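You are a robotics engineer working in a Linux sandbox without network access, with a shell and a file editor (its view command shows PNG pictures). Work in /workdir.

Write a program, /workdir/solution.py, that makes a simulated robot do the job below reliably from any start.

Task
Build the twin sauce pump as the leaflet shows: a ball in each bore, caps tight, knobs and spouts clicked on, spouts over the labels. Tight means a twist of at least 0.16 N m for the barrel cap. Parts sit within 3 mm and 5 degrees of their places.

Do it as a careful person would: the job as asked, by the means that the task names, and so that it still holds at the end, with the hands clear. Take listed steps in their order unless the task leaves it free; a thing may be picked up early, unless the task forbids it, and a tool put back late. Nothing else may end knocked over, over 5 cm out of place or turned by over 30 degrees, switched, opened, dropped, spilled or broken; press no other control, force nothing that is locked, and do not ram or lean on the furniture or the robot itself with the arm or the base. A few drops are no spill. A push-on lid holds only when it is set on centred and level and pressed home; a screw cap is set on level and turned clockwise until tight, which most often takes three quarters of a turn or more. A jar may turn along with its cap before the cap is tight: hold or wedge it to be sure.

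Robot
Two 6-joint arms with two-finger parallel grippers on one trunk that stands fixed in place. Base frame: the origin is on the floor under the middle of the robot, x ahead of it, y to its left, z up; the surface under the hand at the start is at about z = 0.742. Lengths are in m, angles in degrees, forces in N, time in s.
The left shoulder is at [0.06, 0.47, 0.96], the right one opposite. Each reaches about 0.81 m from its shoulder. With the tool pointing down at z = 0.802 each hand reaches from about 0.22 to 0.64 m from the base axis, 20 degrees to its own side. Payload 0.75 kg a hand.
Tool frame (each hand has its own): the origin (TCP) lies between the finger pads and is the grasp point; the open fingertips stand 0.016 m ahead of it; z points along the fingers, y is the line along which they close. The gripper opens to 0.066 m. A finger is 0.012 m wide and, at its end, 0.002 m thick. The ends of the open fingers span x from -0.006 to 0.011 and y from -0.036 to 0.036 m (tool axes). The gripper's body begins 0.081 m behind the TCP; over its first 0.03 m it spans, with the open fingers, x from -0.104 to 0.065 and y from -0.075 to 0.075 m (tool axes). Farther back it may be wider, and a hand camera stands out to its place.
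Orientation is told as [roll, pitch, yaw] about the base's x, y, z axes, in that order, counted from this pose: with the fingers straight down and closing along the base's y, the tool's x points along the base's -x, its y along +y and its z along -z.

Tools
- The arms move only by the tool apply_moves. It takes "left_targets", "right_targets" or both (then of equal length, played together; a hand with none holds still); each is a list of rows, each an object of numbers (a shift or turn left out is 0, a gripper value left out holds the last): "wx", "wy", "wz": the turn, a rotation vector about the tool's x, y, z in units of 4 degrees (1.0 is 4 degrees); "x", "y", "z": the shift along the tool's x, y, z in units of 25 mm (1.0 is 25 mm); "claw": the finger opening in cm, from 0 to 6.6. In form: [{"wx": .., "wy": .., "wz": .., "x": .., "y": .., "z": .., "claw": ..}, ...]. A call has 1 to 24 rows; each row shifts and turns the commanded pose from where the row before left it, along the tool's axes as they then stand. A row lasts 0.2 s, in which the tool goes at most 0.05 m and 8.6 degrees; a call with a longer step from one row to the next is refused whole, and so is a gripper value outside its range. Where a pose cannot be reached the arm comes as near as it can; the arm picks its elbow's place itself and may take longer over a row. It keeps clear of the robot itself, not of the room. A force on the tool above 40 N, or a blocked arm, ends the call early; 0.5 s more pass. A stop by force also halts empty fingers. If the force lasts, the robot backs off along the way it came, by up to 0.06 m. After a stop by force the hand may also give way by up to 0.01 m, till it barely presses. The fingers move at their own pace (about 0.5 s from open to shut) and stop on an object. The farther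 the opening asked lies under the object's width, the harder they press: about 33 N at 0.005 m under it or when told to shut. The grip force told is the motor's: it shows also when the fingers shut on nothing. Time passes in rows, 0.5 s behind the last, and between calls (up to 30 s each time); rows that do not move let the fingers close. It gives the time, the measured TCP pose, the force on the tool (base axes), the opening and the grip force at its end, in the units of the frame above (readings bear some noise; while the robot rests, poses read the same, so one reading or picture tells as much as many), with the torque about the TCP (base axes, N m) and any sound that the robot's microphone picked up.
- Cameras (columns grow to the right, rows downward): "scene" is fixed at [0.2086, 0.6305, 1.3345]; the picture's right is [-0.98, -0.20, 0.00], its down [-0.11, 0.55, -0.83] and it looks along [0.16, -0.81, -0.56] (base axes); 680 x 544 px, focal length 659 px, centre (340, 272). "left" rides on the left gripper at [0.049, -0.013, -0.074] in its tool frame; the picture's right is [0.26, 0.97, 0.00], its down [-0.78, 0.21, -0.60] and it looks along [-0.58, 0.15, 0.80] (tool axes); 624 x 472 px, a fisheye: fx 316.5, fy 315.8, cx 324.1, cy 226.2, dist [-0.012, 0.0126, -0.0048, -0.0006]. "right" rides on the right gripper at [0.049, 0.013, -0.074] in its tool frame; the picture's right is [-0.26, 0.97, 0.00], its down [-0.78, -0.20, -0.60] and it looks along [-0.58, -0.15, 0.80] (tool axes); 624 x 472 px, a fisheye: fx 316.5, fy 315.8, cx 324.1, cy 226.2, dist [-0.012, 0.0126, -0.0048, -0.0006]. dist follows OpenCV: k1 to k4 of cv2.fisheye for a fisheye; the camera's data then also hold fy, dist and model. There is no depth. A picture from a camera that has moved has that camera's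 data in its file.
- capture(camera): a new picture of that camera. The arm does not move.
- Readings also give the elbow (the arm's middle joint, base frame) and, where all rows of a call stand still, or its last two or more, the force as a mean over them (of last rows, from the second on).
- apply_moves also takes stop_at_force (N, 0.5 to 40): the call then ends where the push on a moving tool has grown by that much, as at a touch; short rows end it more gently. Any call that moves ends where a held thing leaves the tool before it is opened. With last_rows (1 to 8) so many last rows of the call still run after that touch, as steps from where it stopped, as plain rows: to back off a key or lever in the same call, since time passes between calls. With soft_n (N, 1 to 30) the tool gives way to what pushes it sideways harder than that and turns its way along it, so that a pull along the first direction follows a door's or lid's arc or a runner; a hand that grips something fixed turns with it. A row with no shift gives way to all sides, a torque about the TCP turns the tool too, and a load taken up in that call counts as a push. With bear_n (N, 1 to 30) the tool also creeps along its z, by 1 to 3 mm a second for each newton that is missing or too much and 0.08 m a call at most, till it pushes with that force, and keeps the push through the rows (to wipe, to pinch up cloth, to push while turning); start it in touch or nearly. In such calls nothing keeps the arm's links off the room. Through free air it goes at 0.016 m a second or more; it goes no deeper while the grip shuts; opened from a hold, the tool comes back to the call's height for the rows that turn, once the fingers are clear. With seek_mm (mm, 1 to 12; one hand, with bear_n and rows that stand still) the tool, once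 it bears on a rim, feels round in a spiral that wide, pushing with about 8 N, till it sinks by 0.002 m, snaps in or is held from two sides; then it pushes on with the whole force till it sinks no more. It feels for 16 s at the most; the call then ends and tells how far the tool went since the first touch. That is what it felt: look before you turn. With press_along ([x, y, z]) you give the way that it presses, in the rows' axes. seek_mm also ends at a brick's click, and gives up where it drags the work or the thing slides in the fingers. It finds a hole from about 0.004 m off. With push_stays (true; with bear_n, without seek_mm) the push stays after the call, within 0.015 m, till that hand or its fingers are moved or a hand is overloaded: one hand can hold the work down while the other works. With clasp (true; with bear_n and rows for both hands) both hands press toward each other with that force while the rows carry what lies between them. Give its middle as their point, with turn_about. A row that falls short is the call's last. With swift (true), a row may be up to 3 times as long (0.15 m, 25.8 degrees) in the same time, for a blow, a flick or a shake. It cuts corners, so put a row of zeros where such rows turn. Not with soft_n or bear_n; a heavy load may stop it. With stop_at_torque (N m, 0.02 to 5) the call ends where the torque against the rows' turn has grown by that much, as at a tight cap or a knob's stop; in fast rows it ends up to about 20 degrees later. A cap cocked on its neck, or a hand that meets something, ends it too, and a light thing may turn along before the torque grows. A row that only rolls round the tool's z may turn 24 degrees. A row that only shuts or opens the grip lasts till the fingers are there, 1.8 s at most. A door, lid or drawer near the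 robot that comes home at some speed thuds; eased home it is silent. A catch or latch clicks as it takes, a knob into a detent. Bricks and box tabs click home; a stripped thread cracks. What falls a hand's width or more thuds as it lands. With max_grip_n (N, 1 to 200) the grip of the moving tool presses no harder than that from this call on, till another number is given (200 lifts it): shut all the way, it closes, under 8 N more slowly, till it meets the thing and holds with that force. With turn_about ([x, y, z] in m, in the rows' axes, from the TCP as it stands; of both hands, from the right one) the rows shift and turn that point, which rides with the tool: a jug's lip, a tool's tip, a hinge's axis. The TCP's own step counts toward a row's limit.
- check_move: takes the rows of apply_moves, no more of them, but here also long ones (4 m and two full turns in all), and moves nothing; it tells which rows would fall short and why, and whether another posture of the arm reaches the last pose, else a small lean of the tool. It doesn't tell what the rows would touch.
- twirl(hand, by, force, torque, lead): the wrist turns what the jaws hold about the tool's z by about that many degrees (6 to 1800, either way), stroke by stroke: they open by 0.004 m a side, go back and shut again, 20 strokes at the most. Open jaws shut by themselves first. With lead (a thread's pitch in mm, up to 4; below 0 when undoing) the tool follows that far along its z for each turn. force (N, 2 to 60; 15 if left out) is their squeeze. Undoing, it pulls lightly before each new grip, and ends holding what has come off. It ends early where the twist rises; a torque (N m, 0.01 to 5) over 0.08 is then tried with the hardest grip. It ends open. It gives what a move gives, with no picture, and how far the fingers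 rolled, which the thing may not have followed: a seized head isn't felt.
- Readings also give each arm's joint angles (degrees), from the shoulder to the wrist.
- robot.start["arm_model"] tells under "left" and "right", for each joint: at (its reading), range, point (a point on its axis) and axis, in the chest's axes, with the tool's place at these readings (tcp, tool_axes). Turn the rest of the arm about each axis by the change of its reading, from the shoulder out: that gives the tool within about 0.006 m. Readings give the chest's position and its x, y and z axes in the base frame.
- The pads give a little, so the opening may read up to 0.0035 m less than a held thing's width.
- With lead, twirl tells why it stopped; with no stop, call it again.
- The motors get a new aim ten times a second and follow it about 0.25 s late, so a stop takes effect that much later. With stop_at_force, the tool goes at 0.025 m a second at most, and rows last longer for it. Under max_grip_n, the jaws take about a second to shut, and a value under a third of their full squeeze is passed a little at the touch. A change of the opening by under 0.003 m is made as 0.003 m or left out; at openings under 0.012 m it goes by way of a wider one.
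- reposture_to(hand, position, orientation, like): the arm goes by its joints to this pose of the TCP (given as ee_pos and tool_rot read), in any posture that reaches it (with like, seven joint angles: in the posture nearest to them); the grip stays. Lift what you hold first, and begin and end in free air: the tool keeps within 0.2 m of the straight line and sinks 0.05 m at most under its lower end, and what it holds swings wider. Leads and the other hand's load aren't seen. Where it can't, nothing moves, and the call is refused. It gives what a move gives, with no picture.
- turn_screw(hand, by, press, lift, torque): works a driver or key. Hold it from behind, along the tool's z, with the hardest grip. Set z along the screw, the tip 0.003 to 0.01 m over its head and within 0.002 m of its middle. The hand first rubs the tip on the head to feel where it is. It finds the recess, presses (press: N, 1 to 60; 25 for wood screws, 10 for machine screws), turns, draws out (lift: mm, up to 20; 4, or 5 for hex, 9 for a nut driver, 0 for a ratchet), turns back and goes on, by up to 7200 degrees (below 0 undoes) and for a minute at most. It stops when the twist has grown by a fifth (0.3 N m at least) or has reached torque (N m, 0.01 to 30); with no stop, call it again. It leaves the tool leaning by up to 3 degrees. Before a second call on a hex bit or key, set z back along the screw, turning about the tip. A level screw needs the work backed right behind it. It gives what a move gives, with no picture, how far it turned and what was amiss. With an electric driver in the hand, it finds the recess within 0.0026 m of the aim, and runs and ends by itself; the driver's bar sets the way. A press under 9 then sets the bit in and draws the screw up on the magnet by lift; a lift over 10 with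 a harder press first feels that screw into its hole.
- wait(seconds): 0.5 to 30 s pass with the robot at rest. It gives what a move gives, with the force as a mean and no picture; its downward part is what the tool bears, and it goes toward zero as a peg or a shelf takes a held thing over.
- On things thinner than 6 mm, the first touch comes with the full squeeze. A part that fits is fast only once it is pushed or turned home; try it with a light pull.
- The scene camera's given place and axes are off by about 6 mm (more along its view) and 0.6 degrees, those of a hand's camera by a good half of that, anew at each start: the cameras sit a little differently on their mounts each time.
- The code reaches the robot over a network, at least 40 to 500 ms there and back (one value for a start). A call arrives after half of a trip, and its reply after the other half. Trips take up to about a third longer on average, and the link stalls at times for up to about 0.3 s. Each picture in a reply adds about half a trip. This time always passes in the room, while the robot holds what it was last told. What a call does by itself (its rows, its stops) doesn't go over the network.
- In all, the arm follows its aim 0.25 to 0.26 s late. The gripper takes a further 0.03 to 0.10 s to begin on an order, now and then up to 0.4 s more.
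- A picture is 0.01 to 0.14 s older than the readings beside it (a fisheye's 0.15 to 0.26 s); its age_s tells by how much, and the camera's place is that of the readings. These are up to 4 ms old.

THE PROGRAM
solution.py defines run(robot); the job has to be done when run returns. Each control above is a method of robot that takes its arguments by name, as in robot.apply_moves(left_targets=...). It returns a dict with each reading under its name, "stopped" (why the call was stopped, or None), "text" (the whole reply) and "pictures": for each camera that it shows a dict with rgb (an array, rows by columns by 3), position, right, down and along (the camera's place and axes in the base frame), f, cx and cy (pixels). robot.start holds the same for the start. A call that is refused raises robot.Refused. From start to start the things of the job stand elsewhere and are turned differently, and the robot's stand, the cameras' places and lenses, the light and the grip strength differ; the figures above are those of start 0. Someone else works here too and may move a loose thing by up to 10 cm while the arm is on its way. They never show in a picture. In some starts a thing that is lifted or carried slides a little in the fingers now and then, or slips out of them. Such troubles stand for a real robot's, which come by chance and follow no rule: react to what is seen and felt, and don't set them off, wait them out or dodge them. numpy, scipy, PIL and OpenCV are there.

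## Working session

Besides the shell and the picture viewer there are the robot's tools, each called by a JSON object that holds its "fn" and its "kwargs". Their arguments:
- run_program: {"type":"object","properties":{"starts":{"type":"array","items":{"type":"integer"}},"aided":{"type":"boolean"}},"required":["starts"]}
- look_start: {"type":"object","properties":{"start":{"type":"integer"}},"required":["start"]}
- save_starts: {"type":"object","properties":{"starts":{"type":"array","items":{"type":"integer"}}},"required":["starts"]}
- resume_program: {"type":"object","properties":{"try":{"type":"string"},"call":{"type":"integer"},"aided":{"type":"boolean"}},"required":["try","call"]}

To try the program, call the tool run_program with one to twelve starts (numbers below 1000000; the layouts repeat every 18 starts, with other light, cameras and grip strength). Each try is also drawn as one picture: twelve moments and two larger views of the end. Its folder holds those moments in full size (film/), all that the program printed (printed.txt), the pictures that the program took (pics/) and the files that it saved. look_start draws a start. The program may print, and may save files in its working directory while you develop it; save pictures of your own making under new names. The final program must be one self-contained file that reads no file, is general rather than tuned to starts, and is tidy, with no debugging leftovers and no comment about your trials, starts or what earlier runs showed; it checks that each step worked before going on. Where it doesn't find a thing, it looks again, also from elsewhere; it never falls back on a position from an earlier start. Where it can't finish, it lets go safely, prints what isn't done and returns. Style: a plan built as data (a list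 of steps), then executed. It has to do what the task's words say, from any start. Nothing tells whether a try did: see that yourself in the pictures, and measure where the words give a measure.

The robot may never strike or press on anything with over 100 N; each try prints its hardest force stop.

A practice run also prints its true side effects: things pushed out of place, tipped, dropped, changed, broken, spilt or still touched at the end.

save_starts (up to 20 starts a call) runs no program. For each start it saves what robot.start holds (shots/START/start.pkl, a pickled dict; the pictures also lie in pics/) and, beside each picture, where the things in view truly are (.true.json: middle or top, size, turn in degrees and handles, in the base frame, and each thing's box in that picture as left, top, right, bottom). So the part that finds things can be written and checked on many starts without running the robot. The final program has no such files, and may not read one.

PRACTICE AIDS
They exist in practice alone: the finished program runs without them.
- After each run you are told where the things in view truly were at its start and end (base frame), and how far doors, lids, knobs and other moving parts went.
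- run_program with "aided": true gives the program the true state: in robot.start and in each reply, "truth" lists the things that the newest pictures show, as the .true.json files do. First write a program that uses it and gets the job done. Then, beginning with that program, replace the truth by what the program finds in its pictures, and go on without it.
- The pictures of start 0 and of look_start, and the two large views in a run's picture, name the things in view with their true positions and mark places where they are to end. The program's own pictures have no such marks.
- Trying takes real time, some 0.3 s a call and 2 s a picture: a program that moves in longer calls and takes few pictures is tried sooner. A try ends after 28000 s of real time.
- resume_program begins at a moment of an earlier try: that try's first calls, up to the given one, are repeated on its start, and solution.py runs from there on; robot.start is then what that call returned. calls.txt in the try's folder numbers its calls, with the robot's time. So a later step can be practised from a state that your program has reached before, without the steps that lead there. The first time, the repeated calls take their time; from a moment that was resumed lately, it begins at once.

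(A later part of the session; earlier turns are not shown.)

```bash
cd /workdir; cat src/a_geometry.py src/b_shapes.py src/c_models.py
```

```text
"""Builds the twin sauce pump with two soft arms and their hand cameras.

All work is planned in the station frame: its origin lies on the mat under the middle of the pump's
plate, x points from the labels to the barrels and y to the ketchup side. Each arm is calibrated
against the pump by its own camera. Lengths are in m, angles in radians unless they are named.
"""
from contextlib import suppress
from dataclasses import dataclass, replace
from functools import cached_property, lru_cache

import cv2
import numpy as np
from scipy.optimize import least_squares
from scipy.spatial.transform import Rotation

MM = 0.001
DEG = np.pi / 180
X, Y, Z = np.eye(3)


class Trouble(Exception):
    """A step did not go as planned."""


# ---------------------------------------------------------------------------------------------
# Poses (4 x 4 matrices)
# ---------------------------------------------------------------------------------------------

def unit(v):
    return v / (np.linalg.norm(v, axis=-1, keepdims=True) + 1e-12)


def turn(vector):
    """The rotation matrix of a rotation vector."""
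    return cv2.Rodrigues(np.asarray(vector, float))[0]


def pose(place=(0, 0, 0), axes=np.eye(3)):
    frame = np.eye(4)
    frame[:3, :3], frame[:3, 3] = axes, place
    return frame


def spun(vector):
    return pose(axes=turn(vector))


def inverse(frame):
    return pose(-frame[:3, :3].T @ frame[:3, 3], frame[:3, :3].T)


def placed(frame, points):
    return np.asarray(points, float) @ frame[:3, :3].T + frame[:3, 3]


def nudge(step):
    """The pose of a shift and a rotation vector."""
    return pose(step[:3], turn(step[3:]))


def between(start, end):
    """The step for which start @ nudge(step) is end."""
    change = inverse(start) @ end
    return np.r_[change[:3, 3], Rotation.from_matrix(change[:3, :3]).as_rotvec()]


def raised(frame, height):
    return pose(height * Z) @ frame


def swivelled(frame, point, by):
    """The pose turned about the vertical through one of its points."""
    return pose(placed(frame, point), turn(by * Z) @ frame[:3, :3]) @ pose(-point)


def angle(a, b):
    return np.arccos(np.clip(unit(a) @ unit(b), -1, 1))


def yaw(frame):
    return np.arctan2(frame[1, 0], frame[0, 0])


def wrapped(angles):
    return (angles + np.pi) % (2 * np.pi) - np.pi


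def aligning(a, b):
    """The smallest rotation that takes direction a to direction b."""
    return turn(unit(np.cross(a, b)) * angle(a, b))


def levelled(frame, point=np.zeros(3)):
    """The pose turned upright about one of its points."""
    return pose(placed(frame, point), aligning(frame[:3, 2], Z) @ frame[:3, :3]) @ pose(-point)


def pointing(place, heading, lean=0.0, roll=0.0):
    """A tool pose: fingers down, leaning toward the heading, rolled about their own length."""
    return pose(place, turn(heading * Z) @ turn((np.pi - lean) * Y) @ turn(roll * Z))


# ---------------------------------------------------------------------------------------------
# Shapes
# ---------------------------------------------------------------------------------------------

def along(a, b, spacing):
    count = max(2, int(np.linalg.norm(b - a) / spacing))
    shares = (np.arange(count) + 0.5) / count
    return a + shares[:, None] * (b - a), np.tile(unit(b - a), (count, 1))


def around(centre, axis, radius, spacing):
    u = unit(np.cross(axis, X if abs(axis[0]) < 0.9 else Y))
    v = np.cross(axis, u)
    angles = np.linspace(0, 2 * np.pi, max(12, int(2 * np.pi * radius / spacing)), endpoint=False)
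    cos, sin = np.cos(angles)[:, None], np.sin(angles)[:, None]
    return centre + radius * (cos * u + sin * v), cos * v - sin * u


class Shape:
    """The edges and solids of a thing in its own frame, given in mm.

    rings: level circles (x, y, z, radius); lines: pairs of ends; tubes: solid cylinders (end, end,
    radius); cores: cylinders that hide what is behind them but show no edge. Of a ragged thing
    only the silhouette counts.
    """

    def __init__(self, rings=(), lines=(), tubes=(), cores=(), spacing=2.0, ragged=False):
        self.spacing, self.ragged = spacing * MM, ragged
        self.edges = [around(np.array(ring[:3]) * MM, Z, ring[3] * MM, self.spacing) for ring in rings]
        self.edges += [along(np.array(a) * MM, np.array(b) * MM, self.spacing) for a, b in lines]
        self.tubes = [(np.array(a) * MM, np.array(b) * MM, r * MM) for a, b, r in tubes]
        self.solids = self.tubes + [(np.array(a) * MM, np.array(b) * MM, r * MM) for a, b, r in cores]
        self.skin = np.vstack([around(centre, unit(b - a), radius, 8 * MM)[0] for a, b, radius in self.solids
                               for centre in np.linspace(a, b, int(np.linalg.norm(b - a) / 0.015) + 2)])
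        self.middle = (self.skin.min(0) + self.skin.max(0)) / 2
        self.span = np.linalg.norm(self.skin - self.middle, axis=1).max()

    def outline(self, eye):
        """Points on the edges seen from the eye, and the edges' directions there."""
        edges = list(self.edges)
        for a, b, radius in self.tubes:
            axis = unit(b - a)
            offset = eye - a - axis * ((eye - a) @ axis)
            cos = radius / np.linalg.norm(offset)
            if cos < 0.95:
                for side in (-1, 1):
                    out = cos * unit(offset) + side * np.sqrt(1 - cos ** 2) * np.cross(axis, unit(offset))
                    edges.append(along(a + radius * out, b + radius * out, self.spacing))
        points, tangents = (np.vstack(column) for column in zip(*edges))
        seen = ~self.hides(2 * points - eye if self.ragged else points, eye, -0.5 * MM)
        return points[seen], tangents[seen]

    def patches(self, eye):
        """Points that are seen on the thing, and points that are seen just beside it."""
        sight = unit(self.middle - eye)
        u = unit(np.cross(sight, [0.6, 0.8, 0]))
        ticks = np.linspace(-1, 1, 19) * (self.span + 5 * MM)
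        points = self.middle + (ticks[:, None, None] * u + ticks[:, None] * np.cross(sight, u)).reshape(-1, 3)
        behind = eye + 2 * (points - eye)
        on, fringe, near = (self.hides(behind, eye, margin * MM) for margin in (-0.5, 1, 5))
        return points[on], points[near & ~fringe]

    def posts(self, frame):
        """Upright cylinders (x, y, radius, top) that cover the thing."""
        posts = []
        for a, b, radius in self.solids:
            a, b = placed(frame, [a, b])
            slant = np.hypot(*(b - a)[:2])
            rise = radius * slant / np.linalg.norm(b - a)
            centres = np.linspace(a, b, int(slant / radius) + 2) if slant > 2 * MM else [max(a, b, key=lambda c: c[2])]
            posts += [(*centre[:2], radius, centre[2] + rise) for centre in centres]
        return posts

    def gap(self, points):
        """About how near these points come to the thing."""
        gaps = []
        for a, b, radius in self.solids:
            offsets, axis = points - (a + b) / 2, unit(b - a)
            heights = offsets @ axis
            sideways = np.linalg.norm(offsets - heights[:, None] * axis, axis=1) - radius
            gaps.append(np.maximum(sideways, np.abs(heights) - np.linalg.norm(b - a) / 2).min())
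        return min(gaps)

    def hides(self, points, eye, margin):
        """Which of the points lie behind a solid that is grown by the margin."""
        hidden = np.zeros(len(points), bool)
        sight = eye - points
        for a, b, radius in self.solids:
            axis, length = unit(b - a), np.linalg.norm(b - a)
            height, climb = (points - a) @ axis, sight @ axis + 1e-12
            start, run = points - a - height[:, None] * axis, sight - climb[:, None] * axis
            square, mixed = (run ** 2).sum(1) + 1e-12, (start * run).sum(1)
            root = mixed ** 2 - square * ((start ** 2).sum(1) - (radius + margin) ** 2)
            half = np.sqrt(np.maximum(root, 0))
            low, high = (-margin - height) / climb, (length + margin - height) / climb
            enter = np.maximum(np.maximum((-mixed - half) / square, np.minimum(low, high)), 0)
            leave = np.minimum(np.minimum((-mixed + half) / square, np.maximum(low, high)), 1)
            hidden |= (root > 0) & (leave > enter)
        return hidden


def post(bottom, top, radius, x=0, y=0):
    return (x, y, bottom), (x, y, top), radius


def rectangle(x0, x1, y0, y1, z):
    corners = [(x0, y0, z), (x1, y0, z), (x1, y1, z), (x0, y1, z)]
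    return list(zip(corners, corners[1:] + corners[:1]))


TABLE_HEIGHT = 0.742
PLATE_TOP = 5.0
BARREL_X, OUTLET_X, SIDE_Y = 25.0, -21.1, 50.0
BARREL_TOP, OUTLET_TOP = 85.4, 49.2
LABEL = (-54.8, -40.0, 15.9, 84.1, 5.7)
LEAFLET_FOOT, LEAFLET_LEAN, LEAFLET_WIDTH, LEAFLET_TOP = 0.187, 30 * DEG, 0.42, 0.262


def pump_shape():
    rings, tubes, cores = [], [], []
    lines = rectangle(-54.6, 54.6, -89.4, 89.4, PLATE_TOP)
    for side in (-1, 1):
        y = side * SIDE_Y
        lines += rectangle(*LABEL[:2], side * LABEL[2], side * LABEL[3], LABEL[4])
        rings += [(BARREL_X, y, z, r) for z, r in ((PLATE_TOP, 17.8), (BARREL_TOP, 17.3), (BARREL_TOP - 1.7, 12.8))]
        rings += [(OUTLET_X, y, z, r) for z, r in ((PLATE_TOP, 15.4), (OUTLET_TOP - 0.5, 12), (OUTLET_TOP - 0.9, 8.3))]
        tubes += [post(PLATE_TOP, BARREL_TOP - 1.5, 17.8, BARREL_X, y), post(PLATE_TOP, 34, 15.4, OUTLET_X, y),
                  post(37, OUTLET_TOP - 1, 12, OUTLET_X, y)]
        cores.append(post(33, 38, 12, OUTLET_X, y))
    return Shape(rings, lines, tubes, cores=cores, spacing=3.5)


PUMP = pump_shape()


@dataclass(frozen=True, eq=False)
class Kind:
    """A kind of part. Its frame has the origin under its middle and z up, as it is built in."""
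    name: str
    look: str           # what tells it from the table: red, yellow, light, dark or shiny
    shape: Shape
    width: float        # between the jaws
    height: float
    grip: float         # where the pads hold it, above its foot
    squeeze: float      # N
    ups: tuple          # the directions in its frame that may point up where it lies

    def grounded(self, frame):
        """The pose raised or lowered so that the part touches the mat."""
        return raised(frame, -min(frame[2, 3], placed(frame, self.shape.skin)[:, 2].min()))

    @cached_property
    def rests(self):
        """The poses in which it may lie, with its middle over the origin; the first one is upright."""
        poses = []
        for up in self.ups:
            axes = turn(np.pi * X) if up[2] == -1 else aligning(np.array(up, float), Z)
            rest = self.grounded(pose(axes=axes) @ pose(-self.shape.middle))
            alike = self is not SPOUT and not any(up[:2])
            poses += [spun(heading * Z) @ rest for heading in ([0] if alike else np.arange(0, 360, 15) * DEG)]
        return poses


def kind(name, look, shape, width, height, grip, squeeze, lying=()):
    return Kind(name, look, shape, width * MM, height * MM, grip * MM, squeeze, ((0, 0, 1), *lying))


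CAP_SHAPE = Shape([(0, 0, 17, 21.8), (0, 0, 0, 22.9), (0, 0, 17, 5.5)], tubes=[post(0, 14, 22.9)], cores=[post(14, 17, 21.8)])
COLLAR_SHAPE = Shape([(0, 0, 11.5, 12.3), (0, 0, 0.3, 12.3), (0, 0, 12, 5.2)], tubes=[post(0, 11.8, 12.3)], spacing=1.5)
KNOB_SHAPE = Shape([(0, 0, 25, 12.95), (0, 0, 20.9, 16.85), (0, 0, 9.5, 16.85)], tubes=[post(9.5, 20.9, 16.85)],
                   cores=[post(20.9, 25, 12.95), post(0, 9.5, 9)])
SPOUT_SHAPE = Shape([(0, 0, 0, 16), (0, 0, 0, 12.7), (0, 0, 19.1, 16)],
                    tubes=[post(0, 19.1, 16), ((-3, 0, 33.5), (-33, 0, 37.3), 4.5), ((-36.9, 0, 35.1), (-41.3, 0, 27), 4.5)],
                    cores=[post(19.1, 23, 11), post(23, 33, 4.5), ((-33, 0, 37.3), (-36.9, 0, 35.1), 4.5)])
SPRING_SHAPE = Shape([(0, 0, 0.5, 8.8), (0, 0, 35.3, 8.8)], tubes=[post(0.5, 35.3, 8.8)], spacing=1.5, ragged=True)
PLUNGER_SHAPE = Shape([(0, 0, z, r) for z, r in ((8, 12.4), (11.2, 12.4), (18, 12.4), (18, 4.4), (111.8, 4.35), (120.8, 3), (122, 2))],
                      tubes=[post(2, 18, 12.4), post(18, 111.8, 4.35), post(113, 120.8, 3)], cores=[post(0, 2, 11)])

# Of a ball, only the side that mirrors the room stands out; the rest mirrors the mat.
BALL = kind("ball", "shiny", Shape([(0, 0, 10.3, 5.8)], cores=[post(6.8, 13.8, 5.8)]), 14, 14, 7.5, 15)
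SPOUT = kind("spout", "light", SPOUT_SHAPE, 32, 43, 13, 200,
             [(x, side * y, z) for x, y, z in ((-0.1, 0.77, -0.63), (0.24, 0.96, -0.09)) for side in (-1, 1)])
PLUNGER = kind("plunger", "light", PLUNGER_SHAPE, 8.7, 122, 78, 200, [(1, 0, -0.09)])
CAPS = {colour: kind(f"{colour} cap", colour, CAP_SHAPE, 46, 17, 8, 200, [X, -Z]) for colour in ("red", "yellow")}
SPRING = kind("spring", "shiny", SPRING_SHAPE, 18, 36, 22, 12, [X])
COLLARS = {colour: kind(f"{colour} collar", colour, COLLAR_SHAPE, 24.6, 12, 6.5, 20, [X]) for colour in ("red", "yellow")}
KNOB = kind("knob", "dark", KNOB_SHAPE, 33.7, 25, 14, 200, [(0.77, 0, 0.64), X, -Z])

# The finger on the tool's +y side with the jaws shut: edges that its camera sees sharply, and the
# corners of its tip, shank and root.
FINGER_EDGES = [((5.5, -0.05, 15.65), (-0.5, -0.05, 15.6)), ((-2.3, 0.16, 13.5), (-24.1, 6.24, -46.9)),
                ((0.05, 2.39, -7.2), (-15.8, 6.81, -51.1)), ((8.6, 2.44, 14.1), (15.8, 18.83, -22.3))]
FINGER_TIP = [(-1.6, 0, 15.6), (8.3, 0, 15.6), (-1.6, 1.8, 15.6), (8.3, 1.8, 15.6)]
FINGER_SHANK = [(-17.8, 4.5, -29.5), (19, 4.5, -29.5), (-17.8, 18, -29.5), (17.2, 22.1, -29.5)]
FINGER_ROOT = [(-27, 7, -55), (29, 7, -55), (-27, 27, -55), (29, 28, -55), (25, 27, -40), (25, 5.5, -40),
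               (-25, 7, -81), (24, 7, -81), (-25, 28, -81), (24, 28, -81)]
PAD = np.array([3.3, 0, 15.6]) * MM
HOLD = PAD - 3.5 * MM * Z
WIDEST = 66 * MM


def finger(points, opening, side):
    return (np.array(points) * MM + opening / 2 * Y) * [1, side, 1]
```

```bash
cd /workdir; cat src/d_vision.py src/d_z_search.py
```

```text
# ---------------------------------------------------------------------------------------------
# Pictures and the fitting of shapes to them
# ---------------------------------------------------------------------------------------------

class View:
    """A picture of a hand's fisheye camera, with the camera's pose in the station frame."""

    def __init__(self, picture, tool, mount, opening, joints=None):
        self.picture, self.joints = picture, joints
        self.rgb = np.ascontiguousarray(picture["rgb"])
        self.focal = np.array([picture["f"], picture["fy"]])
        self.centre = np.array([picture["cx"], picture["cy"]])
        self.lens = np.r_[np.asarray(picture["dist"])[::-1], 1]
        self.opening = opening
        self.locate(tool, mount)

    def locate(self, tool, mount):
        self.tool, self.camera = tool, tool @ mount
        self.eye = self.camera[:3, 3]
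        clear = np.zeros(self.rgb.shape[:2], np.uint8)
        cv2.circle(clear, tuple(int(c) for c in self.centre), int(0.98 * self.focal[0]), 1, -1)
        for side in (-1, 1):
            for corners in (FINGER_TIP + FINGER_SHANK, FINGER_SHANK + FINGER_ROOT):
                corners = finger(corners, self.opening, side)
                self.paint(clear, placed(tool, corners), 0)
        self.clear = cv2.erode(clear, np.ones((7, 7)), borderValue=0) > 0

    @property
    @lru_cache(maxsize=2)
    def smooth(self):
        return blurred(self.rgb.astype(np.float32) / 255, 0.8)

    @cached_property
    def grain(self):
        """The edges as vectors at twice their angle, spread over about 1.5 mm (in thousandths)."""
        across, down = (cv2.Sobel(np.sqrt(self.smooth + 0.02), -1, *order) / 8 for order in ((1, 0), (0, 1)))
        field = np.dstack([(across ** 2 - down ** 2).sum(2), (2 * across * down).sum(2)])
        field /= (across ** 2 + down ** 2).sum(2, keepdims=True) + 0.012 ** 2
        spread = np.clip(1.3 * MM * self.focal[0] / self.eye[2], 1, 3)
        return (1000 * np.hypot(1, spread / 2) * blurred(field, spread)).astype(np.int16)

    @cached_property
    def looks(self):
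        """For each look of a part, how much each pixel has it (0 to 255)."""
        red, yellow = colours(self.rgb)
        grey = self.smooth.mean(2)
        small = cv2.resize(self.rgb, None, fx=0.25, fy=0.25, interpolation=cv2.INTER_AREA).mean(2).astype(np.uint8)
        reach = int(np.clip(0.012 * self.focal[0] / self.eye[2], 8, 30))
        ground = cv2.resize(cv2.medianBlur(small, 2 * reach + 1), grey.shape[::-1]).astype(np.float32) / 255 + 0.02
        plain = ~(red | yellow)
        glare = self.smooth[..., :2].min(2) > 0.92
        pale = np.clip(0.35 + 4 * (self.smooth[..., 1] - self.smooth[..., 2]), 0, 1)
        detail = np.abs(grey - cv2.medianBlur(grey, 5)) + 0.5 * np.abs(grey - blurred(grey, 1.5))
        looks = {"red": red, "yellow": np.maximum(yellow, glare * pale),
                 "light": plain * np.clip((grey / ground - 1.1) / 0.4, 0, 1),
                 "dark": plain * np.clip((0.95 - grey / ground) / 0.25, 0, 1),
                 "shiny": np.clip((blurred(detail, 1.2) / np.sqrt(ground) - 0.008) / 0.03, 0, 1)}
        return {name: blurred((255.0 * look).astype(np.uint8), 0.8) for name, look in looks.items()}

    def has(self, look, pixels):
        """How much these pixels have a look (0 to 1)."""
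        return sample(self.looks[look], pixels) / 255

    def paint(self, mask, corners, value):
        """Fills the picture of the convex body with these corners."""
        shares = np.linspace(0, 1, 9)[:, None, None, None]
        pixels = self.project(shares * corners[:, None] + (1 - shares) * corners[None]).reshape(-1, 2)
        cv2.fillConvexPoly(mask, cv2.convexHull(np.round(pixels).astype(np.int32)), value)

    def project(self, points):
        local = (np.asarray(points) - self.eye) @ self.camera[:3, :3]
        radius = np.hypot(local[..., 0], local[..., 1]) + 1e-12
        off_axis = np.minimum(np.arctan2(radius, local[..., 2]), 1.5)
        bent = off_axis * np.polyval(self.lens, off_axis ** 2)
        return local[..., :2] * (bent / radius)[..., None] * self.focal + self.centre

    def rays(self, pixels):
        flat = (np.asarray(pixels, float) - self.centre) / self.focal
        bent = np.linalg.norm(flat, axis=-1, keepdims=True)
        off_axis = bent
        for _ in range(4):
            off_axis = bent / np.polyval(self.lens, off_axis ** 2)
        return np.concatenate([unit(flat) * np.sin(off_axis), np.cos(off_axis)], -1) @ self.camera[:3, :3].T

    def shows(self, pixels):
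        """Which pixels lie in the picture and beside the fingers."""
        height, width = self.clear.shape
        index = np.clip(np.round(pixels).astype(int), 0, [width - 1, height - 1])
        return self.clear[index[..., 1], index[..., 0]]

    def edges(self, pixels, normals, reach):
        """How far along each normal the nearest strong edge lies (pixels), and its strength."""
        steps = np.arange(-reach - 1, reach + 1.01, 0.5)
        line = pixels[:, None] + steps[:, None] * normals[:, None]
        sideways = (normals[:, ::-1] * [-1, 1])[:, None]
        profile = sum(sample(self.smooth, line + shift * sideways) for shift in (-1.5, 0, 1.5)) / 3
        slope = np.linalg.norm(profile[:, 2:] - profile[:, :-2], axis=2)
        slope /= np.sqrt(profile[:, 1:-1].mean(2) + 0.05)
        inner = slope[:, 1:-1]
        peaks = (inner >= slope[:, :-2]) & (inner > slope[:, 2:])
        merit = np.sqrt(inner) * peaks * np.exp(-(steps[2:-2] / reach) ** 2)
        best, rows = merit.argmax(1), np.arange(len(pixels))
        before, top, after = (slope[rows, best + k] for k in range(3))
        offset = steps[best + 2] + 0.25 * (before - after) / np.minimum(before - 2 * top + after, -1e-9)
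        return np.clip(offset, -reach, reach), top * peaks[rows, best]


def blurred(image, spread):
    return cv2.GaussianBlur(image, (0, 0), spread)


def sample(image, pixels):
    pixels = pixels.astype(np.float32)
    return cv2.remap(image, pixels[..., 0], pixels[..., 1], cv2.INTER_LINEAR, borderMode=cv2.BORDER_REPLICATE)


@dataclass
class Fit:
    pose: np.ndarray
    firmness: np.ndarray    # the inverse covariance of a step from the pose
    match: float            # the share of the visible outline that lies on an edge
    count: int              # how many points of the outline are visible


def visible_outline(shape, frame, view, others):
    points, tangents = shape.outline(placed(inverse(frame), view.eye))
    world = placed(frame, points)
    _, sideways, ahead = placed(inverse(view.tool), world).T
    seen = view.shows(view.project(world)) | ((np.abs(sideways) < view.opening / 2 + 1.5 * MM) & (ahead < PAD[2]))
    for other, place in others:
        back = inverse(place)
        seen &= ~other.hides(placed(back, world), placed(back, view.eye), 0.7 * MM)
    return points[seen], tangents[seen]


def edge_errors(view, frame, points, tangents, reach):
    """The edges' offsets in pixels, their weights, and the offsets' change with a step of the pose."""
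    world = placed(frame, points)
    pixels = view.project(world)
    slopes = np.stack([view.project(world + 1e-5 * axis) - pixels for axis in frame[:3, :3].T], -1) / 1e-5
    normals = unit(np.einsum("nij,nj->ni", slopes, tangents))[:, ::-1] * [-1, 1]
    offsets, strength = view.edges(pixels, normals, reach)
    pull = np.einsum("ni,nij->nj", normals, slopes)
    return offsets, np.clip((strength - 0.015) / 0.07, 0, 1), np.hstack([pull, np.cross(points, pull)])


def fit_outline(outline, guess, views, spread, reaches):
    """Moves the guess till the outline lies on edges. The spread says how far it is likely off."""
    steps = np.diag(spread) if np.ndim(spread) == 1 else spread
    frame, prior = guess, np.linalg.inv(steps @ steps.T)
    firmness, match, count = prior, 0.0, 0
    for reach in reaches:
        visible = [(view, *outline(frame, view)) for view in views]
        found = [edge_errors(view, frame, points, tangents, reach) for view, points, tangents in visible if len(points)]
        if not found:
            return Fit(frame, prior, 0.0, 0)
        offsets, trust, slopes = (np.concatenate(column) for column in zip(*found))
        drift, step, scale = between(guess, frame), np.zeros(6), max(reach / 5, 0.45)
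        for widen in (3, 2, 1, 1, 1):
            weights = trust / (1 + ((offsets - slopes @ step) / (scale * widen)) ** 2) / (2 * scale) ** 2
            firmness = prior + slopes.T @ (weights[:, None] * slopes)
            step = np.linalg.solve(firmness, slopes.T @ (weights * offsets) - prior @ drift)
        frame = frame @ nudge(step)
        match, count = np.mean((np.abs(offsets - slopes @ step) < 0.8) & (trust > 0.1)), len(offsets)
    return Fit(frame, firmness, match, count)


def fit_shape(shape, guess, views, spread, reaches=(6, 4, 3, 2), others=()):
    return fit_outline(lambda frame, view: visible_outline(shape, frame, view, others), guess, views, spread, reaches)


def spread_of(shift_mm, turn_degrees):
    return np.r_[np.broadcast_to(shift_mm, 3) * MM, np.broadcast_to(turn_degrees, 3) * DEG]


def spread_about(frame, pivot, spread):
    """A spread that is given along and about the axes of a pivot, as steps of the frame."""
    pivot = inverse(frame) @ pivot
    axes = pivot[:3, :3]
    return np.block([[axes, np.cross(pivot[:3, 3], axes.T).T], [0 * axes, axes]]) * spread


def fit_fingers(pictures, mount):
    """Finds the open fingers, which stay in place in pictures taken from different poses."""
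    blend = np.mean([picture["rgb"] for picture in pictures], axis=0).astype(np.uint8)
    view = View({**pictures[0], "rgb": blend}, pose(), mount, WIDEST)
    edges = [along(*finger(edge, WIDEST, side), 2 * MM) for edge in FINGER_EDGES for side in (-1, 1)]
    points, tangents = (np.vstack(column) for column in zip(*edges))
    grey = blurred(np.sqrt(view.smooth.mean(2)), 1.5)
    slope = np.dstack([cv2.Sobel(grey, -1, 1, 0), cv2.Sobel(grey, -1, 0, 1)])
    normals = unit(view.project(points + MM * tangents) - view.project(points))[:, ::-1] * [-1, 1]
    steps = np.arange(-11, 11.1, 1) * MM
    shifts = np.stack(np.meshgrid(steps, steps, steps), -1).reshape(-1, 3)
    merits = np.sqrt(np.abs((sample(slope, view.project(points + shifts[:, None])) * normals).sum(2))).mean(1)
    fits = [fit_outline(lambda frame, view: (points, tangents), pose(shift), [view], spread_of(5, 0.4), (6, 4, 3, 2, 2))
            for shift in shifts[np.argsort(-merits)[:12]]]
    return max(fits, key=lambda fit: fit.match)


def colours(rgb):
    """Masks of the red and of the yellow pixels."""
    hue, saturation, value = np.moveaxis(cv2.cvtColor(rgb, cv2.COLOR_RGB2HSV), -1, 0)
    red = ((hue < 9) | (hue > 168)) & (saturation > 85) & (value > 60)
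    yellow = (hue > 15) & (hue < 36) & (saturation > 85) & (value > 80)
    return red, yellow


def find_labels(view, centre, span, headings):
    """Searches round the centre for the pump's two labels; gives a merit and the pump's pose."""
    masks = [cv2.morphologyEx(mask.astype(np.uint8), cv2.MORPH_CLOSE, np.ones((5, 5))).astype(np.float32)
             for mask in colours(view.rgb)]
    cell = 2 * MM
    x, y = np.meshgrid(np.arange(-7, 8) * cell, np.arange(-48, 49) * cell, indexing="ij")
    inside = (np.abs(x) < 7.4 * MM) & (np.abs(y) > LABEL[2] * MM) & (np.abs(y) < LABEL[3] * MM)
    patterns = [(np.where(inside, 1, -0.7) * (side * y > 0) / inside.sum() * 2).astype(np.float32) for side in (1, -1)]
    xs, ys = np.arange(-span, span, cell), np.arange(-span - 0.1, span + 0.1, cell)
    grid = np.stack(np.meshgrid(xs, ys, [0], indexing="ij"), -1)[:, :, 0]
    best = (0, None)
    for heading in headings:
        for height in (-12 * MM, 0, 12 * MM):
            plane = pose(centre + height * Z, turn(heading * Z))
            pixels = view.project(placed(plane, grid))
            red, yellow = (np.maximum(cv2.matchTemplate(sample(mask, pixels) * view.shows(pixels), pattern, cv2.TM_CCORR), 0)
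                           for mask, pattern in zip(masks, patterns))
            merit = np.sqrt(red * yellow)
            i, j = np.unravel_index(merit.argmax(), merit.shape)
            if merit[i, j] > best[0]:
                middle = np.array([(LABEL[0] + LABEL[1]) / 2, 0, LABEL[4]]) * MM
                best = (merit[i, j], plane @ pose(grid[i + 7, j + 48] - middle))
    return best


# ---------------------------------------------------------------------------------------------
# Searching the table
# ---------------------------------------------------------------------------------------------

CELL = 2 * MM
GRID = np.stack(np.meshgrid(np.arange(-0.24, 0.33, CELL), np.arange(-0.35, 0.35, CELL), [0], indexing="ij"), -1)[:, :, 0]


def worth(view, points):
    """How well a view shows these points: the closer and steeper, the better."""
    distance = np.linalg.norm(view.eye - points, axis=-1)
    return view.shows(view.project(points)) * (view.eye[2] - points[..., 2]) ** 2 / distance ** 3


def best_views(views, place, span, count):
    """The views that show all of a thing best."""
    points = place + span * np.array([X, -X, Y, -Y, 0 * Z])
    merits = [worth(view, points).min() * ~PUMP.hides(points, view.eye, 0).any() for view in views]
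    return [views[k] for k in np.argsort(merits)[::-1][:count] if merits[k] > 0] or views[-1:]


def plan_view(views, look, height):
    """A map of the table that tells how much the views agree on a look at this height."""
    points = GRID + height * Z
    weights = [worth(view, points) for view in views]
    total = sum(weight * view.has(look, view.project(points)) for view, weight in zip(views, weights))
    return (total / (sum(weights) + 1e-9)).astype(np.float32)


def likely_places(kind, views, free, count):
    """The places within the free cells where something of the kind's look and size stands out."""
    evidence = plan_view(views, kind.look, min(0.7 * kind.height, 17 * MM))
    evidence -= np.maximum(np.median(evidence, 0, keepdims=True), np.median(evidence, 1, keepdims=True))
    evidence = np.maximum(evidence, 0) * free
    radius = int(kind.width / 2 / CELL) + 1
    distance = np.hypot(*np.mgrid[-radius - 4:radius + 5, -radius - 4:radius + 5])
    inner, outer = distance < radius, (distance > radius + 1) & (distance < radius + 4.5)
    merit = blurred(cv2.filter2D(evidence, -1, inner / inner.sum() - outer / outer.sum()), 1) * free
    peaks = (merit == cv2.dilate(merit, np.uint8(distance < radius + 3))) & (merit > 0.02)
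    return GRID[peaks][np.argsort(-merit[peaks])[:count]]


def likeness(kind, frame, shifts, view):
    """How much the picture looks like the part at the pose, for each of the shifts; nan where it is hidden."""
    eye = placed(inverse(frame), view.eye)
    middle = placed(frame, kind.shape.middle)
    offsets = (view.project(middle + shifts) - view.project(middle))[:, None]
    on, beside = (view.project(placed(frame, points)) + offsets for points in kind.shape.patches(eye))
    seen = view.shows(on)
    inside = (view.has(kind.look, on) * seen).sum(1) / (seen.sum(1) + 1e-9)
    if kind is KNOB:        # its flat top may mirror the lamp
        inside = np.minimum(2 * inside, 1)
    open_beside = view.shows(beside)
    outside = (view.has(kind.look, beside) * open_beside).sum(1) / (open_beside.sum(1) + 1e-9)
    if kind.look == "shiny":
        merit = inside - outside
    else:
        points, tangents = kind.shape.outline(eye)
        pixels = view.project(placed(frame, points))
        u, v = unit(view.project(placed(frame, points + 1e-4 * tangents)) - pixels).T
        edges = (sample(view.grain, pixels + offsets) * np.c_[v ** 2 - u ** 2, -2 * u * v]).sum(2).mean(1) / 1000
        merit = np.sqrt(np.maximum(edges, 0) * np.maximum(inside - 0.6 * outside, 0))
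    return np.where(seen.mean(1) > 0.7, merit, np.nan)


def locate(kind, guesses, views, reach, spacing, count=1):
    """The poses that look most like the part, within a level reach of the guesses, with their likeness."""
    ticks = np.arange(-round(reach / spacing), round(reach / spacing) + 1) * spacing
    shifts = np.stack(np.meshgrid(ticks, ticks, [0]), -1).reshape(-1, 3)
    found = []
    for guess in guesses:
        merits = np.array([likeness(kind, guess, shifts, view) for view in views])
        merit = np.nansum(merits, 0) / np.maximum(np.isfinite(merits).sum(0), 0.7 * len(views))
        peaks = np.flatnonzero(merit == cv2.dilate(merit.reshape(len(ticks), -1), np.ones((5, 5))).ravel())
        found += [(merit[k], pose(shifts[k]) @ guess) for k in peaks[np.argsort(-merit[peaks])[:count]]]
    return sorted(found, key=lambda entry: -entry[0])[:count]


def ball_in_bore(view, bore, rim_height, rim_radius):
    """Whether a picture from above shows a ball, dark with glints. An empty bore's bottom is evenly bright."""
    def brightness(height, radii):
        points = np.vstack([around(placed(bore, height * Z), Z, radius, 0.7 * MM)[0] for radius in radii])
        return sample(view.smooth, view.project(points)[None]).mean(2)

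    bottom = brightness(PLATE_TOP * MM, np.arange(0.8, 3.5, 0.8) * MM)
    return bool(np.quantile(bottom, 0.25) < min(0.72 * np.median(brightness(rim_height, [rim_radius])), 0.8 * bottom.max()))


def find_leaflet(views):
    """The least and the greatest y of the leaflet, by the step in brightness along its foot."""
    ys = np.arange(-0.33, 0.33, CELL)
    rows = [np.stack([np.full_like(ys, x), ys, np.full_like(ys, z)], 1)
            for x, z in ((LEAFLET_FOOT + 7 * MM, 6 * MM), (LEAFLET_FOOT + 10 * MM, 11 * MM))]
    points = np.stack(rows)
    weights = [worth(view, points) for view in views]
    total = sum(weight * sample(view.smooth, view.project(points)).mean(2) for view, weight in zip(views, weights))
    grey = (total / (sum(weights) + 1e-9)).mean(0)
    rise = np.convolve(grey, [1] * 6 + [-1] * 6, "same")
    span = round(LEAFLET_WIDTH / CELL)
    first = 6 + np.argmax((rise[:-span] - rise[span:])[6:-6])
    return ys[first] - CELL / 2, ys[first + span] - CELL / 2
```

```bash
cd /workdir; cat src/e_arm.py src/f_room.py
```

```text
# ---------------------------------------------------------------------------------------------
# The arms
# ---------------------------------------------------------------------------------------------

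# Joints: waist, shoulder, elbow, forearm roll, wrist pitch, wrist roll.
DEAD_BAND = np.array([0.12, 0.72, 0.3, 0.06, 0.08, 0.08]) * DEG     # how far a moving joint trails
STIFFNESS = np.array([43, 265, 227, 10.4, 37, 10.4])                 # N m per radian
LOWEST_JOINTS = np.array([-150, -60, 22, -110, 15, -165]) * DEG
HIGHEST_JOINTS = np.array([150, 77.5, 155, 110, 120, 165]) * DEG
LONGEST_REACH = 0.59                                                 # from the shoulder to the wrist
# How far the joint zeros, the arm's stand, the camera's mount and the fingers are likely off.
ERROR_SPREAD = np.r_[np.array([15, 0.3, 0.4, 4, 3, 5]) * DEG, spread_of((500, 500, 10), (0.5, 0.5, 0.01)),
                     spread_of(4, 0.4), np.array([1, 1, 0.5]) * MM]
NO_ERRORS = np.r_[np.zeros(8), -TABLE_HEIGHT, np.zeros(12)]


class Arm:
    """One arm. 'Read' poses are those of the motors; all others are true poses in the station frame."""

    def __init__(self, robot, name):
        self.robot, self.name, self.side = robot, name, 1 if name == "left" else -1
        start = robot.start
        model = start["arm_model"][name]
        shoulder, elbow, wrist = (np.array(model["point"][k]) for k in (1, 3, 5))
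        self.shoulder = shoulder + start["chest position"]
        self.lengths = [np.linalg.norm(a - b) for a, b in ((shoulder, elbow), (elbow, wrist), (wrist, model["tcp"]))]
        self.errors = NO_ERRORS.copy()
        self.sightings, self.fingers = [], None
        self.note(start)
        self.aim = self.read            # the pose that the motors were last told
        self.wish = self.joints         # the joint angles that were meant by it
        self.bias, self.lead = np.zeros((2, 6))         # added to them against sag and friction
        self.force, self.bearing = 0, HOLD              # how hard a point of the hand presses down
        self.load = None                # the pose of the held part in the tool frame
        self.snapped = False
        self.first_picture = picture = start["pictures"][name]
        axes = Rotation.from_matrix(np.stack([picture[k] for k in ("right", "down", "along")], 1)).as_matrix()
        self.nominal_mount = inverse(self.read) @ pose(picture["position"], axes)

    # Kinematics

    def links(self, joints):
        """The frames of the six joints and of the tool, by the motors."""
        frames, frame = [], pose(self.shoulder)
        for value, axis, length in zip(joints, (Z, Y, Y, Z, Y, Z), (0, *self.lengths[:2], 0, 0, self.lengths[2])):
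            frame = frame @ spun(value * axis)
            frames.append(frame)
            frame = frame @ pose(length * Z)
        return frames + [frame]

    def solve(self, frame):
        """The joint angles of a read pose."""
        upper, fore, hand = self.lengths
        wrist = frame[:3, 3] - hand * frame[:3, 2] - self.shoulder
        waist = np.arctan2(wrist[1], wrist[0])
        elbow = np.arccos(np.clip((wrist @ wrist - upper ** 2 - fore ** 2) / (2 * upper * fore), -1, 1))
        shoulder = angle(Z, wrist) - np.arctan2(fore * np.sin(elbow), upper + fore * np.cos(elbow))
        rest = (turn(waist * Z) @ turn((shoulder + elbow) * Y)).T @ frame[:3, :3]
        return np.array([waist, shoulder, elbow, np.arctan2(rest[1, 2], rest[0, 2]),
                         np.arccos(np.clip(rest[2, 2], -1, 1)), np.arctan2(rest[2, 1], -rest[2, 0])])

    def tool_at(self, joints, errors=None):
        errors = self.errors if errors is None else errors
        return nudge(errors[6:12]) @ self.links(joints + errors[:6])[-1] @ pose(errors[18:])

    def mount(self, errors=None):
        return nudge((self.errors if errors is None else errors)[12:18]) @ self.nominal_mount

    def joints_for(self, tool):
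        return wrapped(self.solve(inverse(nudge(self.errors[6:12])) @ tool @ pose(-self.errors[18:])) - self.errors[:6])

    def slack(self, tool):
        """How far the joints stay from their limits at this pose; below 0 it is out of reach."""
        joints = self.joints_for(tool)
        return min((joints - LOWEST_JOINTS).min(), (HIGHEST_JOINTS - joints).min())

    def jacobian(self, joints, point):
        """How a point of the hand shifts and turns with each joint."""
        frames = nudge(self.errors[6:12]) @ self.links(joints + self.errors[:6])
        axes = np.array([frame[:3, k] for frame, k in zip(frames, (2, 1, 1, 2, 1, 2))])
        arms = placed(self.tool_at(joints), point) - frames[:6, :3, 3]
        return np.vstack([np.cross(axes, arms).T, axes.T])

    @property
    def tool(self):
        return self.tool_at(self.joints)

    @property
    def base(self):
        return placed(nudge(self.errors[6:12]), self.shoulder)

    def heading(self, place):
        """The direction from the shoulder to a place."""
        return np.arctan2(place[1] - self.base[1], place[0] - self.base[0])

    def calibrate(self):
        """Fits the arm's errors to its sightings of the pump and of its own fingers."""
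        def whiten(fit, floor):
            return np.linalg.cholesky(np.linalg.inv(np.linalg.inv(fit.firmness) + np.diag(floor ** 2))).T

        weights = [whiten(fit, spread_of(0.25, 0.05)) for _, _, fit in self.sightings]
        finger_weight = whiten(self.fingers, spread_of(0.15, 0.1))

        def misfit(errors):
            rows = [(errors - NO_ERRORS) / ERROR_SPREAD, finger_weight @ between(self.fingers.pose, nudge(-errors[12:18]))]
            for (joints, camera, fit), weight in zip(self.sightings, weights):
                seen = camera @ inverse(self.tool_at(joints, errors) @ self.mount(errors))
                rows.append(weight @ between(fit.pose, seen))
            return np.concatenate(rows)

        result = least_squares(misfit, self.errors, x_scale=ERROR_SPREAD / 10, loss="soft_l1")
        self.errors = result.x
        return np.linalg.norm(result.fun[len(NO_ERRORS) + 6:].reshape(-1, 6), axis=1)

    # Talking to the robot

    def note(self, reply):
        axes = Rotation.from_euler("xyz", reply[self.name + "_tool_rot"], degrees=True).as_matrix()
        self.read = pose(reply[self.name + "_ee_pos"], axes @ np.diag([-1, 1, -1]))
        self.joints = self.solve(self.read)
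        self.opening = reply[self.name + "_grip_width"]
        self.torque = reply[self.name + "_wrist_torque"][2]     # against a clockwise turn

    def send(self, path, opening=None, rest=2, **options):
        """Commands a path of joint angles."""
        rows, frame = [], self.aim
        for joints in path:
            goal = self.links(joints)[-1]
            step = between(frame, goal)
            count = int(max(np.linalg.norm(step[:3]) / 0.045, np.linalg.norm(step[3:]) / (8.2 * DEG))) + 1
            for left in range(count, 0, -1):
                step = between(frame, goal) / left
                rows.append(dict(zip(("x", "y", "z", "wx", "wy", "wz"), np.r_[step[:3] / 0.025, step[3:] / (4 * DEG)].tolist())))
                frame = frame @ nudge(step)
        rows += [{"x": 0.0} for _ in range(rest)]
        if opening is not None:
            rows[0]["claw"] = float(np.clip(opening, 0, WIDEST) * 100)
        for first in range(0, len(rows), 24):
            reply = self.robot.apply_moves(**{self.name + "_targets": rows[first:first + 24]}, **options)
            self.note(reply)
            self.snapped |= "snap" in str(reply.get("heard"))
            if reply["stopped"] or "out of reach" in reply["text"]:
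                self.aim, self.wish = self.read, self.joints
                self.bias, self.lead, self.force = np.zeros(6), np.zeros(6), 0
                if len(path) or reply["stopped"]:
                    raise Trouble(f"the {self.name} arm was stopped: {reply['stopped'] or 'out of reach'}")
                return
        self.aim = frame

    def look(self):
        picture = self.robot.capture(camera=self.name)["pictures"][self.name]
        return View(picture, self.tool, self.mount(), self.opening, self.joints)

    # Moving

    def push(self):
        """How far the soft joints are told beyond the wish, so that they press."""
        return self.jacobian(self.wish, self.bearing)[2] * -self.force / STIFFNESS

    def follow(self, path, **options):
        """Goes through these joint angles, leading each joint by its dead band."""
        commands = []
        for joints in path:
            self.lead = np.clip(self.lead + 6 * (joints - self.wish), -DEAD_BAND, DEAD_BAND)
            self.wish = joints
            commands.append(joints + self.bias + self.lead + self.push())
        self.send(commands, **options)

    def travel(self, path, **options):
        """A move through free air: what the joints fall short by is made up for in the next one."""
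        self.follow(path, **options)
        self.bias = self.bias + 0.7 * (self.wish - self.joints)

    def swing(self, start, end):
        """Joint angles, one set a row, that lead from one set to another with the wrist on a straight line."""
        wrists = [self.links(joints)[4][:3, 3] for joints in (start, end)]
        count = int(max(np.linalg.norm(wrists[1] - wrists[0]) / 0.03, np.abs(end - start).max() / (6 * DEG))) + 1
        path = []
        for share in np.linspace(0, 1, count + 1)[1:]:
            wrist = wrists[0] + share * (wrists[1] - wrists[0])
            path.append(np.r_[self.solve(pose(wrist + self.lengths[2] * Z))[:3], (start + share * (end - start))[3:]])
        return path

    def lifted(self, joints, level):
        """The joint angles with the wrist raised to a level, and drawn in as far as that needs."""
        tool = self.tool_at(joints)
        wrist = tool[:3, 3] - self.lengths[2] * tool[:3, 2] - self.base
        height = max(wrist[2], level - self.base[2])
        scale = min(1, np.sqrt(max(LONGEST_REACH ** 2 - height ** 2, 0.01)) / np.hypot(*wrist[:2]))
        shifted = pose(np.r_[wrist[:2] * scale, height] - wrist) @ tool
        return np.clip(self.joints_for(shifted), LOWEST_JOINTS, HIGHEST_JOINTS)

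    def facing(self, target, distance, heading, lean, roll=0.0):
        """The tool pose from which the camera sees a target just beyond the fingertips."""
        eye = self.mount()[:3, 3]
        sight = unit(np.array([0, 0, 0.1]) - eye)
        tool = pointing(target, heading, lean, roll)
        return tool @ pose(-eye - distance * sight)

    def line(self, goal, pace):
        """Joint angles, one set a row, that lead straight to a pose."""
        start = self.tool_at(self.wish)
        step = between(start, goal)
        count = int(max(np.linalg.norm(step[:3]) / pace, np.linalg.norm(step[3:]) / (5 * DEG))) + 1
        return [self.joints_for(start @ nudge(step * k / count)) for k in range(1, count + 1)]

    def glide(self, goal, pace=8 * MM):
        self.follow(self.line(goal, pace), rest=1)

    def height(self, point):
        return placed(self.tool, point)[2]

    def rise(self, point, level):
        """Lifts a point of the hand straight up to a level, or as far as the arm reaches."""
        for _ in range(2):
            start, missing = self.tool_at(self.wish), level - self.height(point)
            lifts = [lift for lift in np.arange(missing, 4 * MM, -5 * MM) if self.slack(raised(start, lift)) > -5 * DEG]
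            if lifts:
                self.glide(raised(start, lifts[0]))

    def steer(self, goal, point):
        """Has the wrist, which has little friction, take out what a point of the hand is off sideways."""
        weights, tool = np.r_[1, 1, 0, [0.02] * 3], self.tool
        miss = np.r_[placed(goal, point) - placed(tool, point), Rotation.from_matrix(goal[:3, :3] @ tool[:3, :3].T).as_rotvec()]
        slopes = self.jacobian(self.joints, point)[:, 3:] * weights[:, None]
        self.bias[3:] += 0.7 * np.linalg.lstsq(slopes, miss * weights, rcond=None)[0]

    def lower(self, goal, point, pace, patience, play=0.0, steered=True):
        """Goes down over a pose till a point of the hand truly is at its height there.

        Tells whether it got there. It gives up where the hand falls behind by more than its patience;
        till the hand first moves, the play of the joints is allowed for too.
        """
        level = placed(goal, point)[2]
        above, owed, sinking = placed(self.tool_at(self.wish), point)[2] - level, -play, not play
        while self.height(point) > level + 0.8 * MM:
            before = self.height(point)
            step = min(pace, before - level + 0.3 * MM + abs(owed) / 3, (before - level) / 2 + 2 * MM)
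            if steered and sinking:
                self.steer(goal, point)
            above -= step
            self.glide(raised(goal, above))
            behind = step - 2 * (before - self.height(point))
            sinking = behind < 0
            owed = max(0, owed + behind) if sinking else owed + behind
            if owed > patience:
                self.glide(raised(goal, above + owed))
                return False
        return True

    def approach(self, goal, point, pace=15 * MM):
        """Comes down to a pose through free air."""
        self.glide(raised(goal, placed(self.tool_at(self.wish), point)[2] - placed(goal, point)[2]))
        if not self.lower(goal, point, pace, 10 * MM, play=8 * MM):
            raise Trouble(f"something is in the {self.name} hand's way")

    def bear(self, point, force):
        """From now on, presses a point of the hand down on what it rests on with this force (N)."""
        meant = self.tool_at(self.wish)
        self.wish = self.joints_for(raised(meant, self.height(point) - placed(meant, point)[2]))
        self.force, self.bearing = force, point
        self.lead = DEAD_BAND * np.tanh(2 * self.push() / DEAD_BAND)
        start, end = self.solve(self.aim), self.wish + self.bias + self.lead + self.push()
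        self.send([start + share * (end - start) for share in (1 / 3, 2 / 3, 1)])

    def swivel(self, point, by, sink=0.0):
        """Turns the hand about the vertical through one of its points."""
        start = raised(self.tool_at(self.wish), -sink)
        self.glide(swivelled(start, point, by))

    def jaws(self, opening, force=200):
        self.send([], opening=opening, rest=4, max_grip_n=force)

# ---------------------------------------------------------------------------------------------
# Keeping clear of things
# ---------------------------------------------------------------------------------------------

def box_skin(x0, x1, y0, y1, z0, z1):
    """Points on the faces of a box that is given in mm."""
    ticks = [np.linspace(a, b, int((b - a) / 11) + 2) for a, b in ((x0, x1), (y0, y1), (z0, z1))]
    points = np.stack(np.meshgrid(*ticks), -1).reshape(-1, 3)
    return points[((points == [x0, y0, z0]) | (points == [x1, y1, z1])).any(1)] * MM


def finger_skin():
    tip, shank = np.array(FINGER_TIP), np.array(FINGER_SHANK)
    levels = [tip + share * (shank - tip) for share in np.linspace(0, 1, 9)] + [np.array(FINGER_ROOT[:4])]
    return np.vstack([level[::2] + share * (level[1::2] - level[::2]) for level in levels for share in np.linspace(0, 1, 5)])


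# The fingers' rail, the camera, the motor, the housing opposite the camera, and the wrist.
HAND_SKIN = np.vstack([box_skin(-19, 19, -75, 75, -96, -71), box_skin(19, 63, -22, 22, -92, -72),
                       box_skin(-42, 20, -25, 25, -131, -84), box_skin(-105, -42, -25, 25, -135, -91),
                       box_skin(-30, 30, -30, 30, -185, -131), box_skin(-38, 38, -38, 38, -235, -185)])
FINGER_SKIN = finger_skin()


def fingers_at(tool, opening):
    return placed(tool, np.vstack([finger(FINGER_SKIN, opening, side) for side in (-1, 1)]))


class Room:
    """What the hands must keep clear of: the table, the leaflet, posts and blocks."""

    def __init__(self, posts=(), blocks=(), leaflet=None):
        self.posts = np.array(posts).reshape(-1, 4)         # x, y, radius, top
        self.blocks = np.array(blocks).reshape(-1, 5)       # x, y, half length, half width, top
        self.leaflet = leaflet                              # the least and the greatest y that it covers

    def gaps(self, points):
        """For each point, about its distance from the nearest thing that stands on the table."""
        x, y, z = points.T[:, :, None]
        posts = self.posts[self.posts[:, 3] > z.min() - 0.04].T
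        blocks = self.blocks.T
        sideways = np.hstack([np.hypot(x - posts[0], y - posts[1]) - posts[2],
                              np.maximum(np.abs(x - blocks[0]) - blocks[2], np.abs(y - blocks[1]) - blocks[3])])
        gaps = np.maximum(sideways, z - np.r_[posts[3], blocks[4]]).min(1, initial=1)
        if self.leaflet is None:
            return gaps
        before = (LEAFLET_FOOT - x) * np.cos(LEAFLET_LEAN) + z * np.sin(LEAFLET_LEAN)
        return np.minimum(gaps, np.max([before, self.leaflet[0] - y, y - self.leaflet[1], z - LEAFLET_TOP], axis=0)[:, 0])

    def summit(self, place, reach):
        """The height of the highest post within reach of a place."""
        near = np.hypot(*(self.posts[:, :2] - place[:2]).T) < self.posts[:, 2] + reach
        return self.posts[near, 3].max(initial=0)

    def clearance(self, tool, opening):
        """The room left round the hand; its body counts as a little larger than it is."""
        body = placed(tool, HAND_SKIN)
        return min(min(self.gaps(body).min(), body[:, 2].min()) - 4 * MM, self.gaps(fingers_at(tool, opening)).min())

    def route(self, arm, goal, load=None):
        """A path of joint angles to the goal; the load is given as points in the tool frame."""
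        def room_at(tool):
            carried = placed(tool, PAD[None] if load is None else load)
            return min(self.clearance(tool, arm.opening), self.gaps(carried).min(), carried[:, 2].min() - 22 * MM)

        def wanted(tool):
            return min(26 * MM, *(room - 3 * MM + 0.25 * np.linalg.norm(tool[:3, 3] - place) for room, place in ends))

        start, end = arm.wish, arm.joints_for(goal)
        ends = [(room_at(tool), tool[:3, 3]) for tool in (arm.tool_at(start), goal)]
        best = (-np.inf, None)
        for level in (0, *np.arange(0.28, 0.56, 0.03)):
            stops = [start, arm.lifted(start, level), arm.lifted(end, level), end] if level else [start, end]
            path = [joints for a, b in zip(stops, stops[1:]) if np.abs(a - b).max() > 1e-3 for joints in arm.swing(a, b)]
            tools = [arm.tool_at(joints) for joints in path + [(a + b) / 2 for a, b in zip([start] + path, path)]]
            spare = min((room_at(tool) - wanted(tool) for tool in tools), default=0)
            if spare >= 0:
                return path or [end]
            best = max(best, (spare, path), key=lambda pair: pair[0])
        if best[0] < -15 * MM:
            raise Trouble(f"the {arm.name} arm has no free way")
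        return best[1]
```

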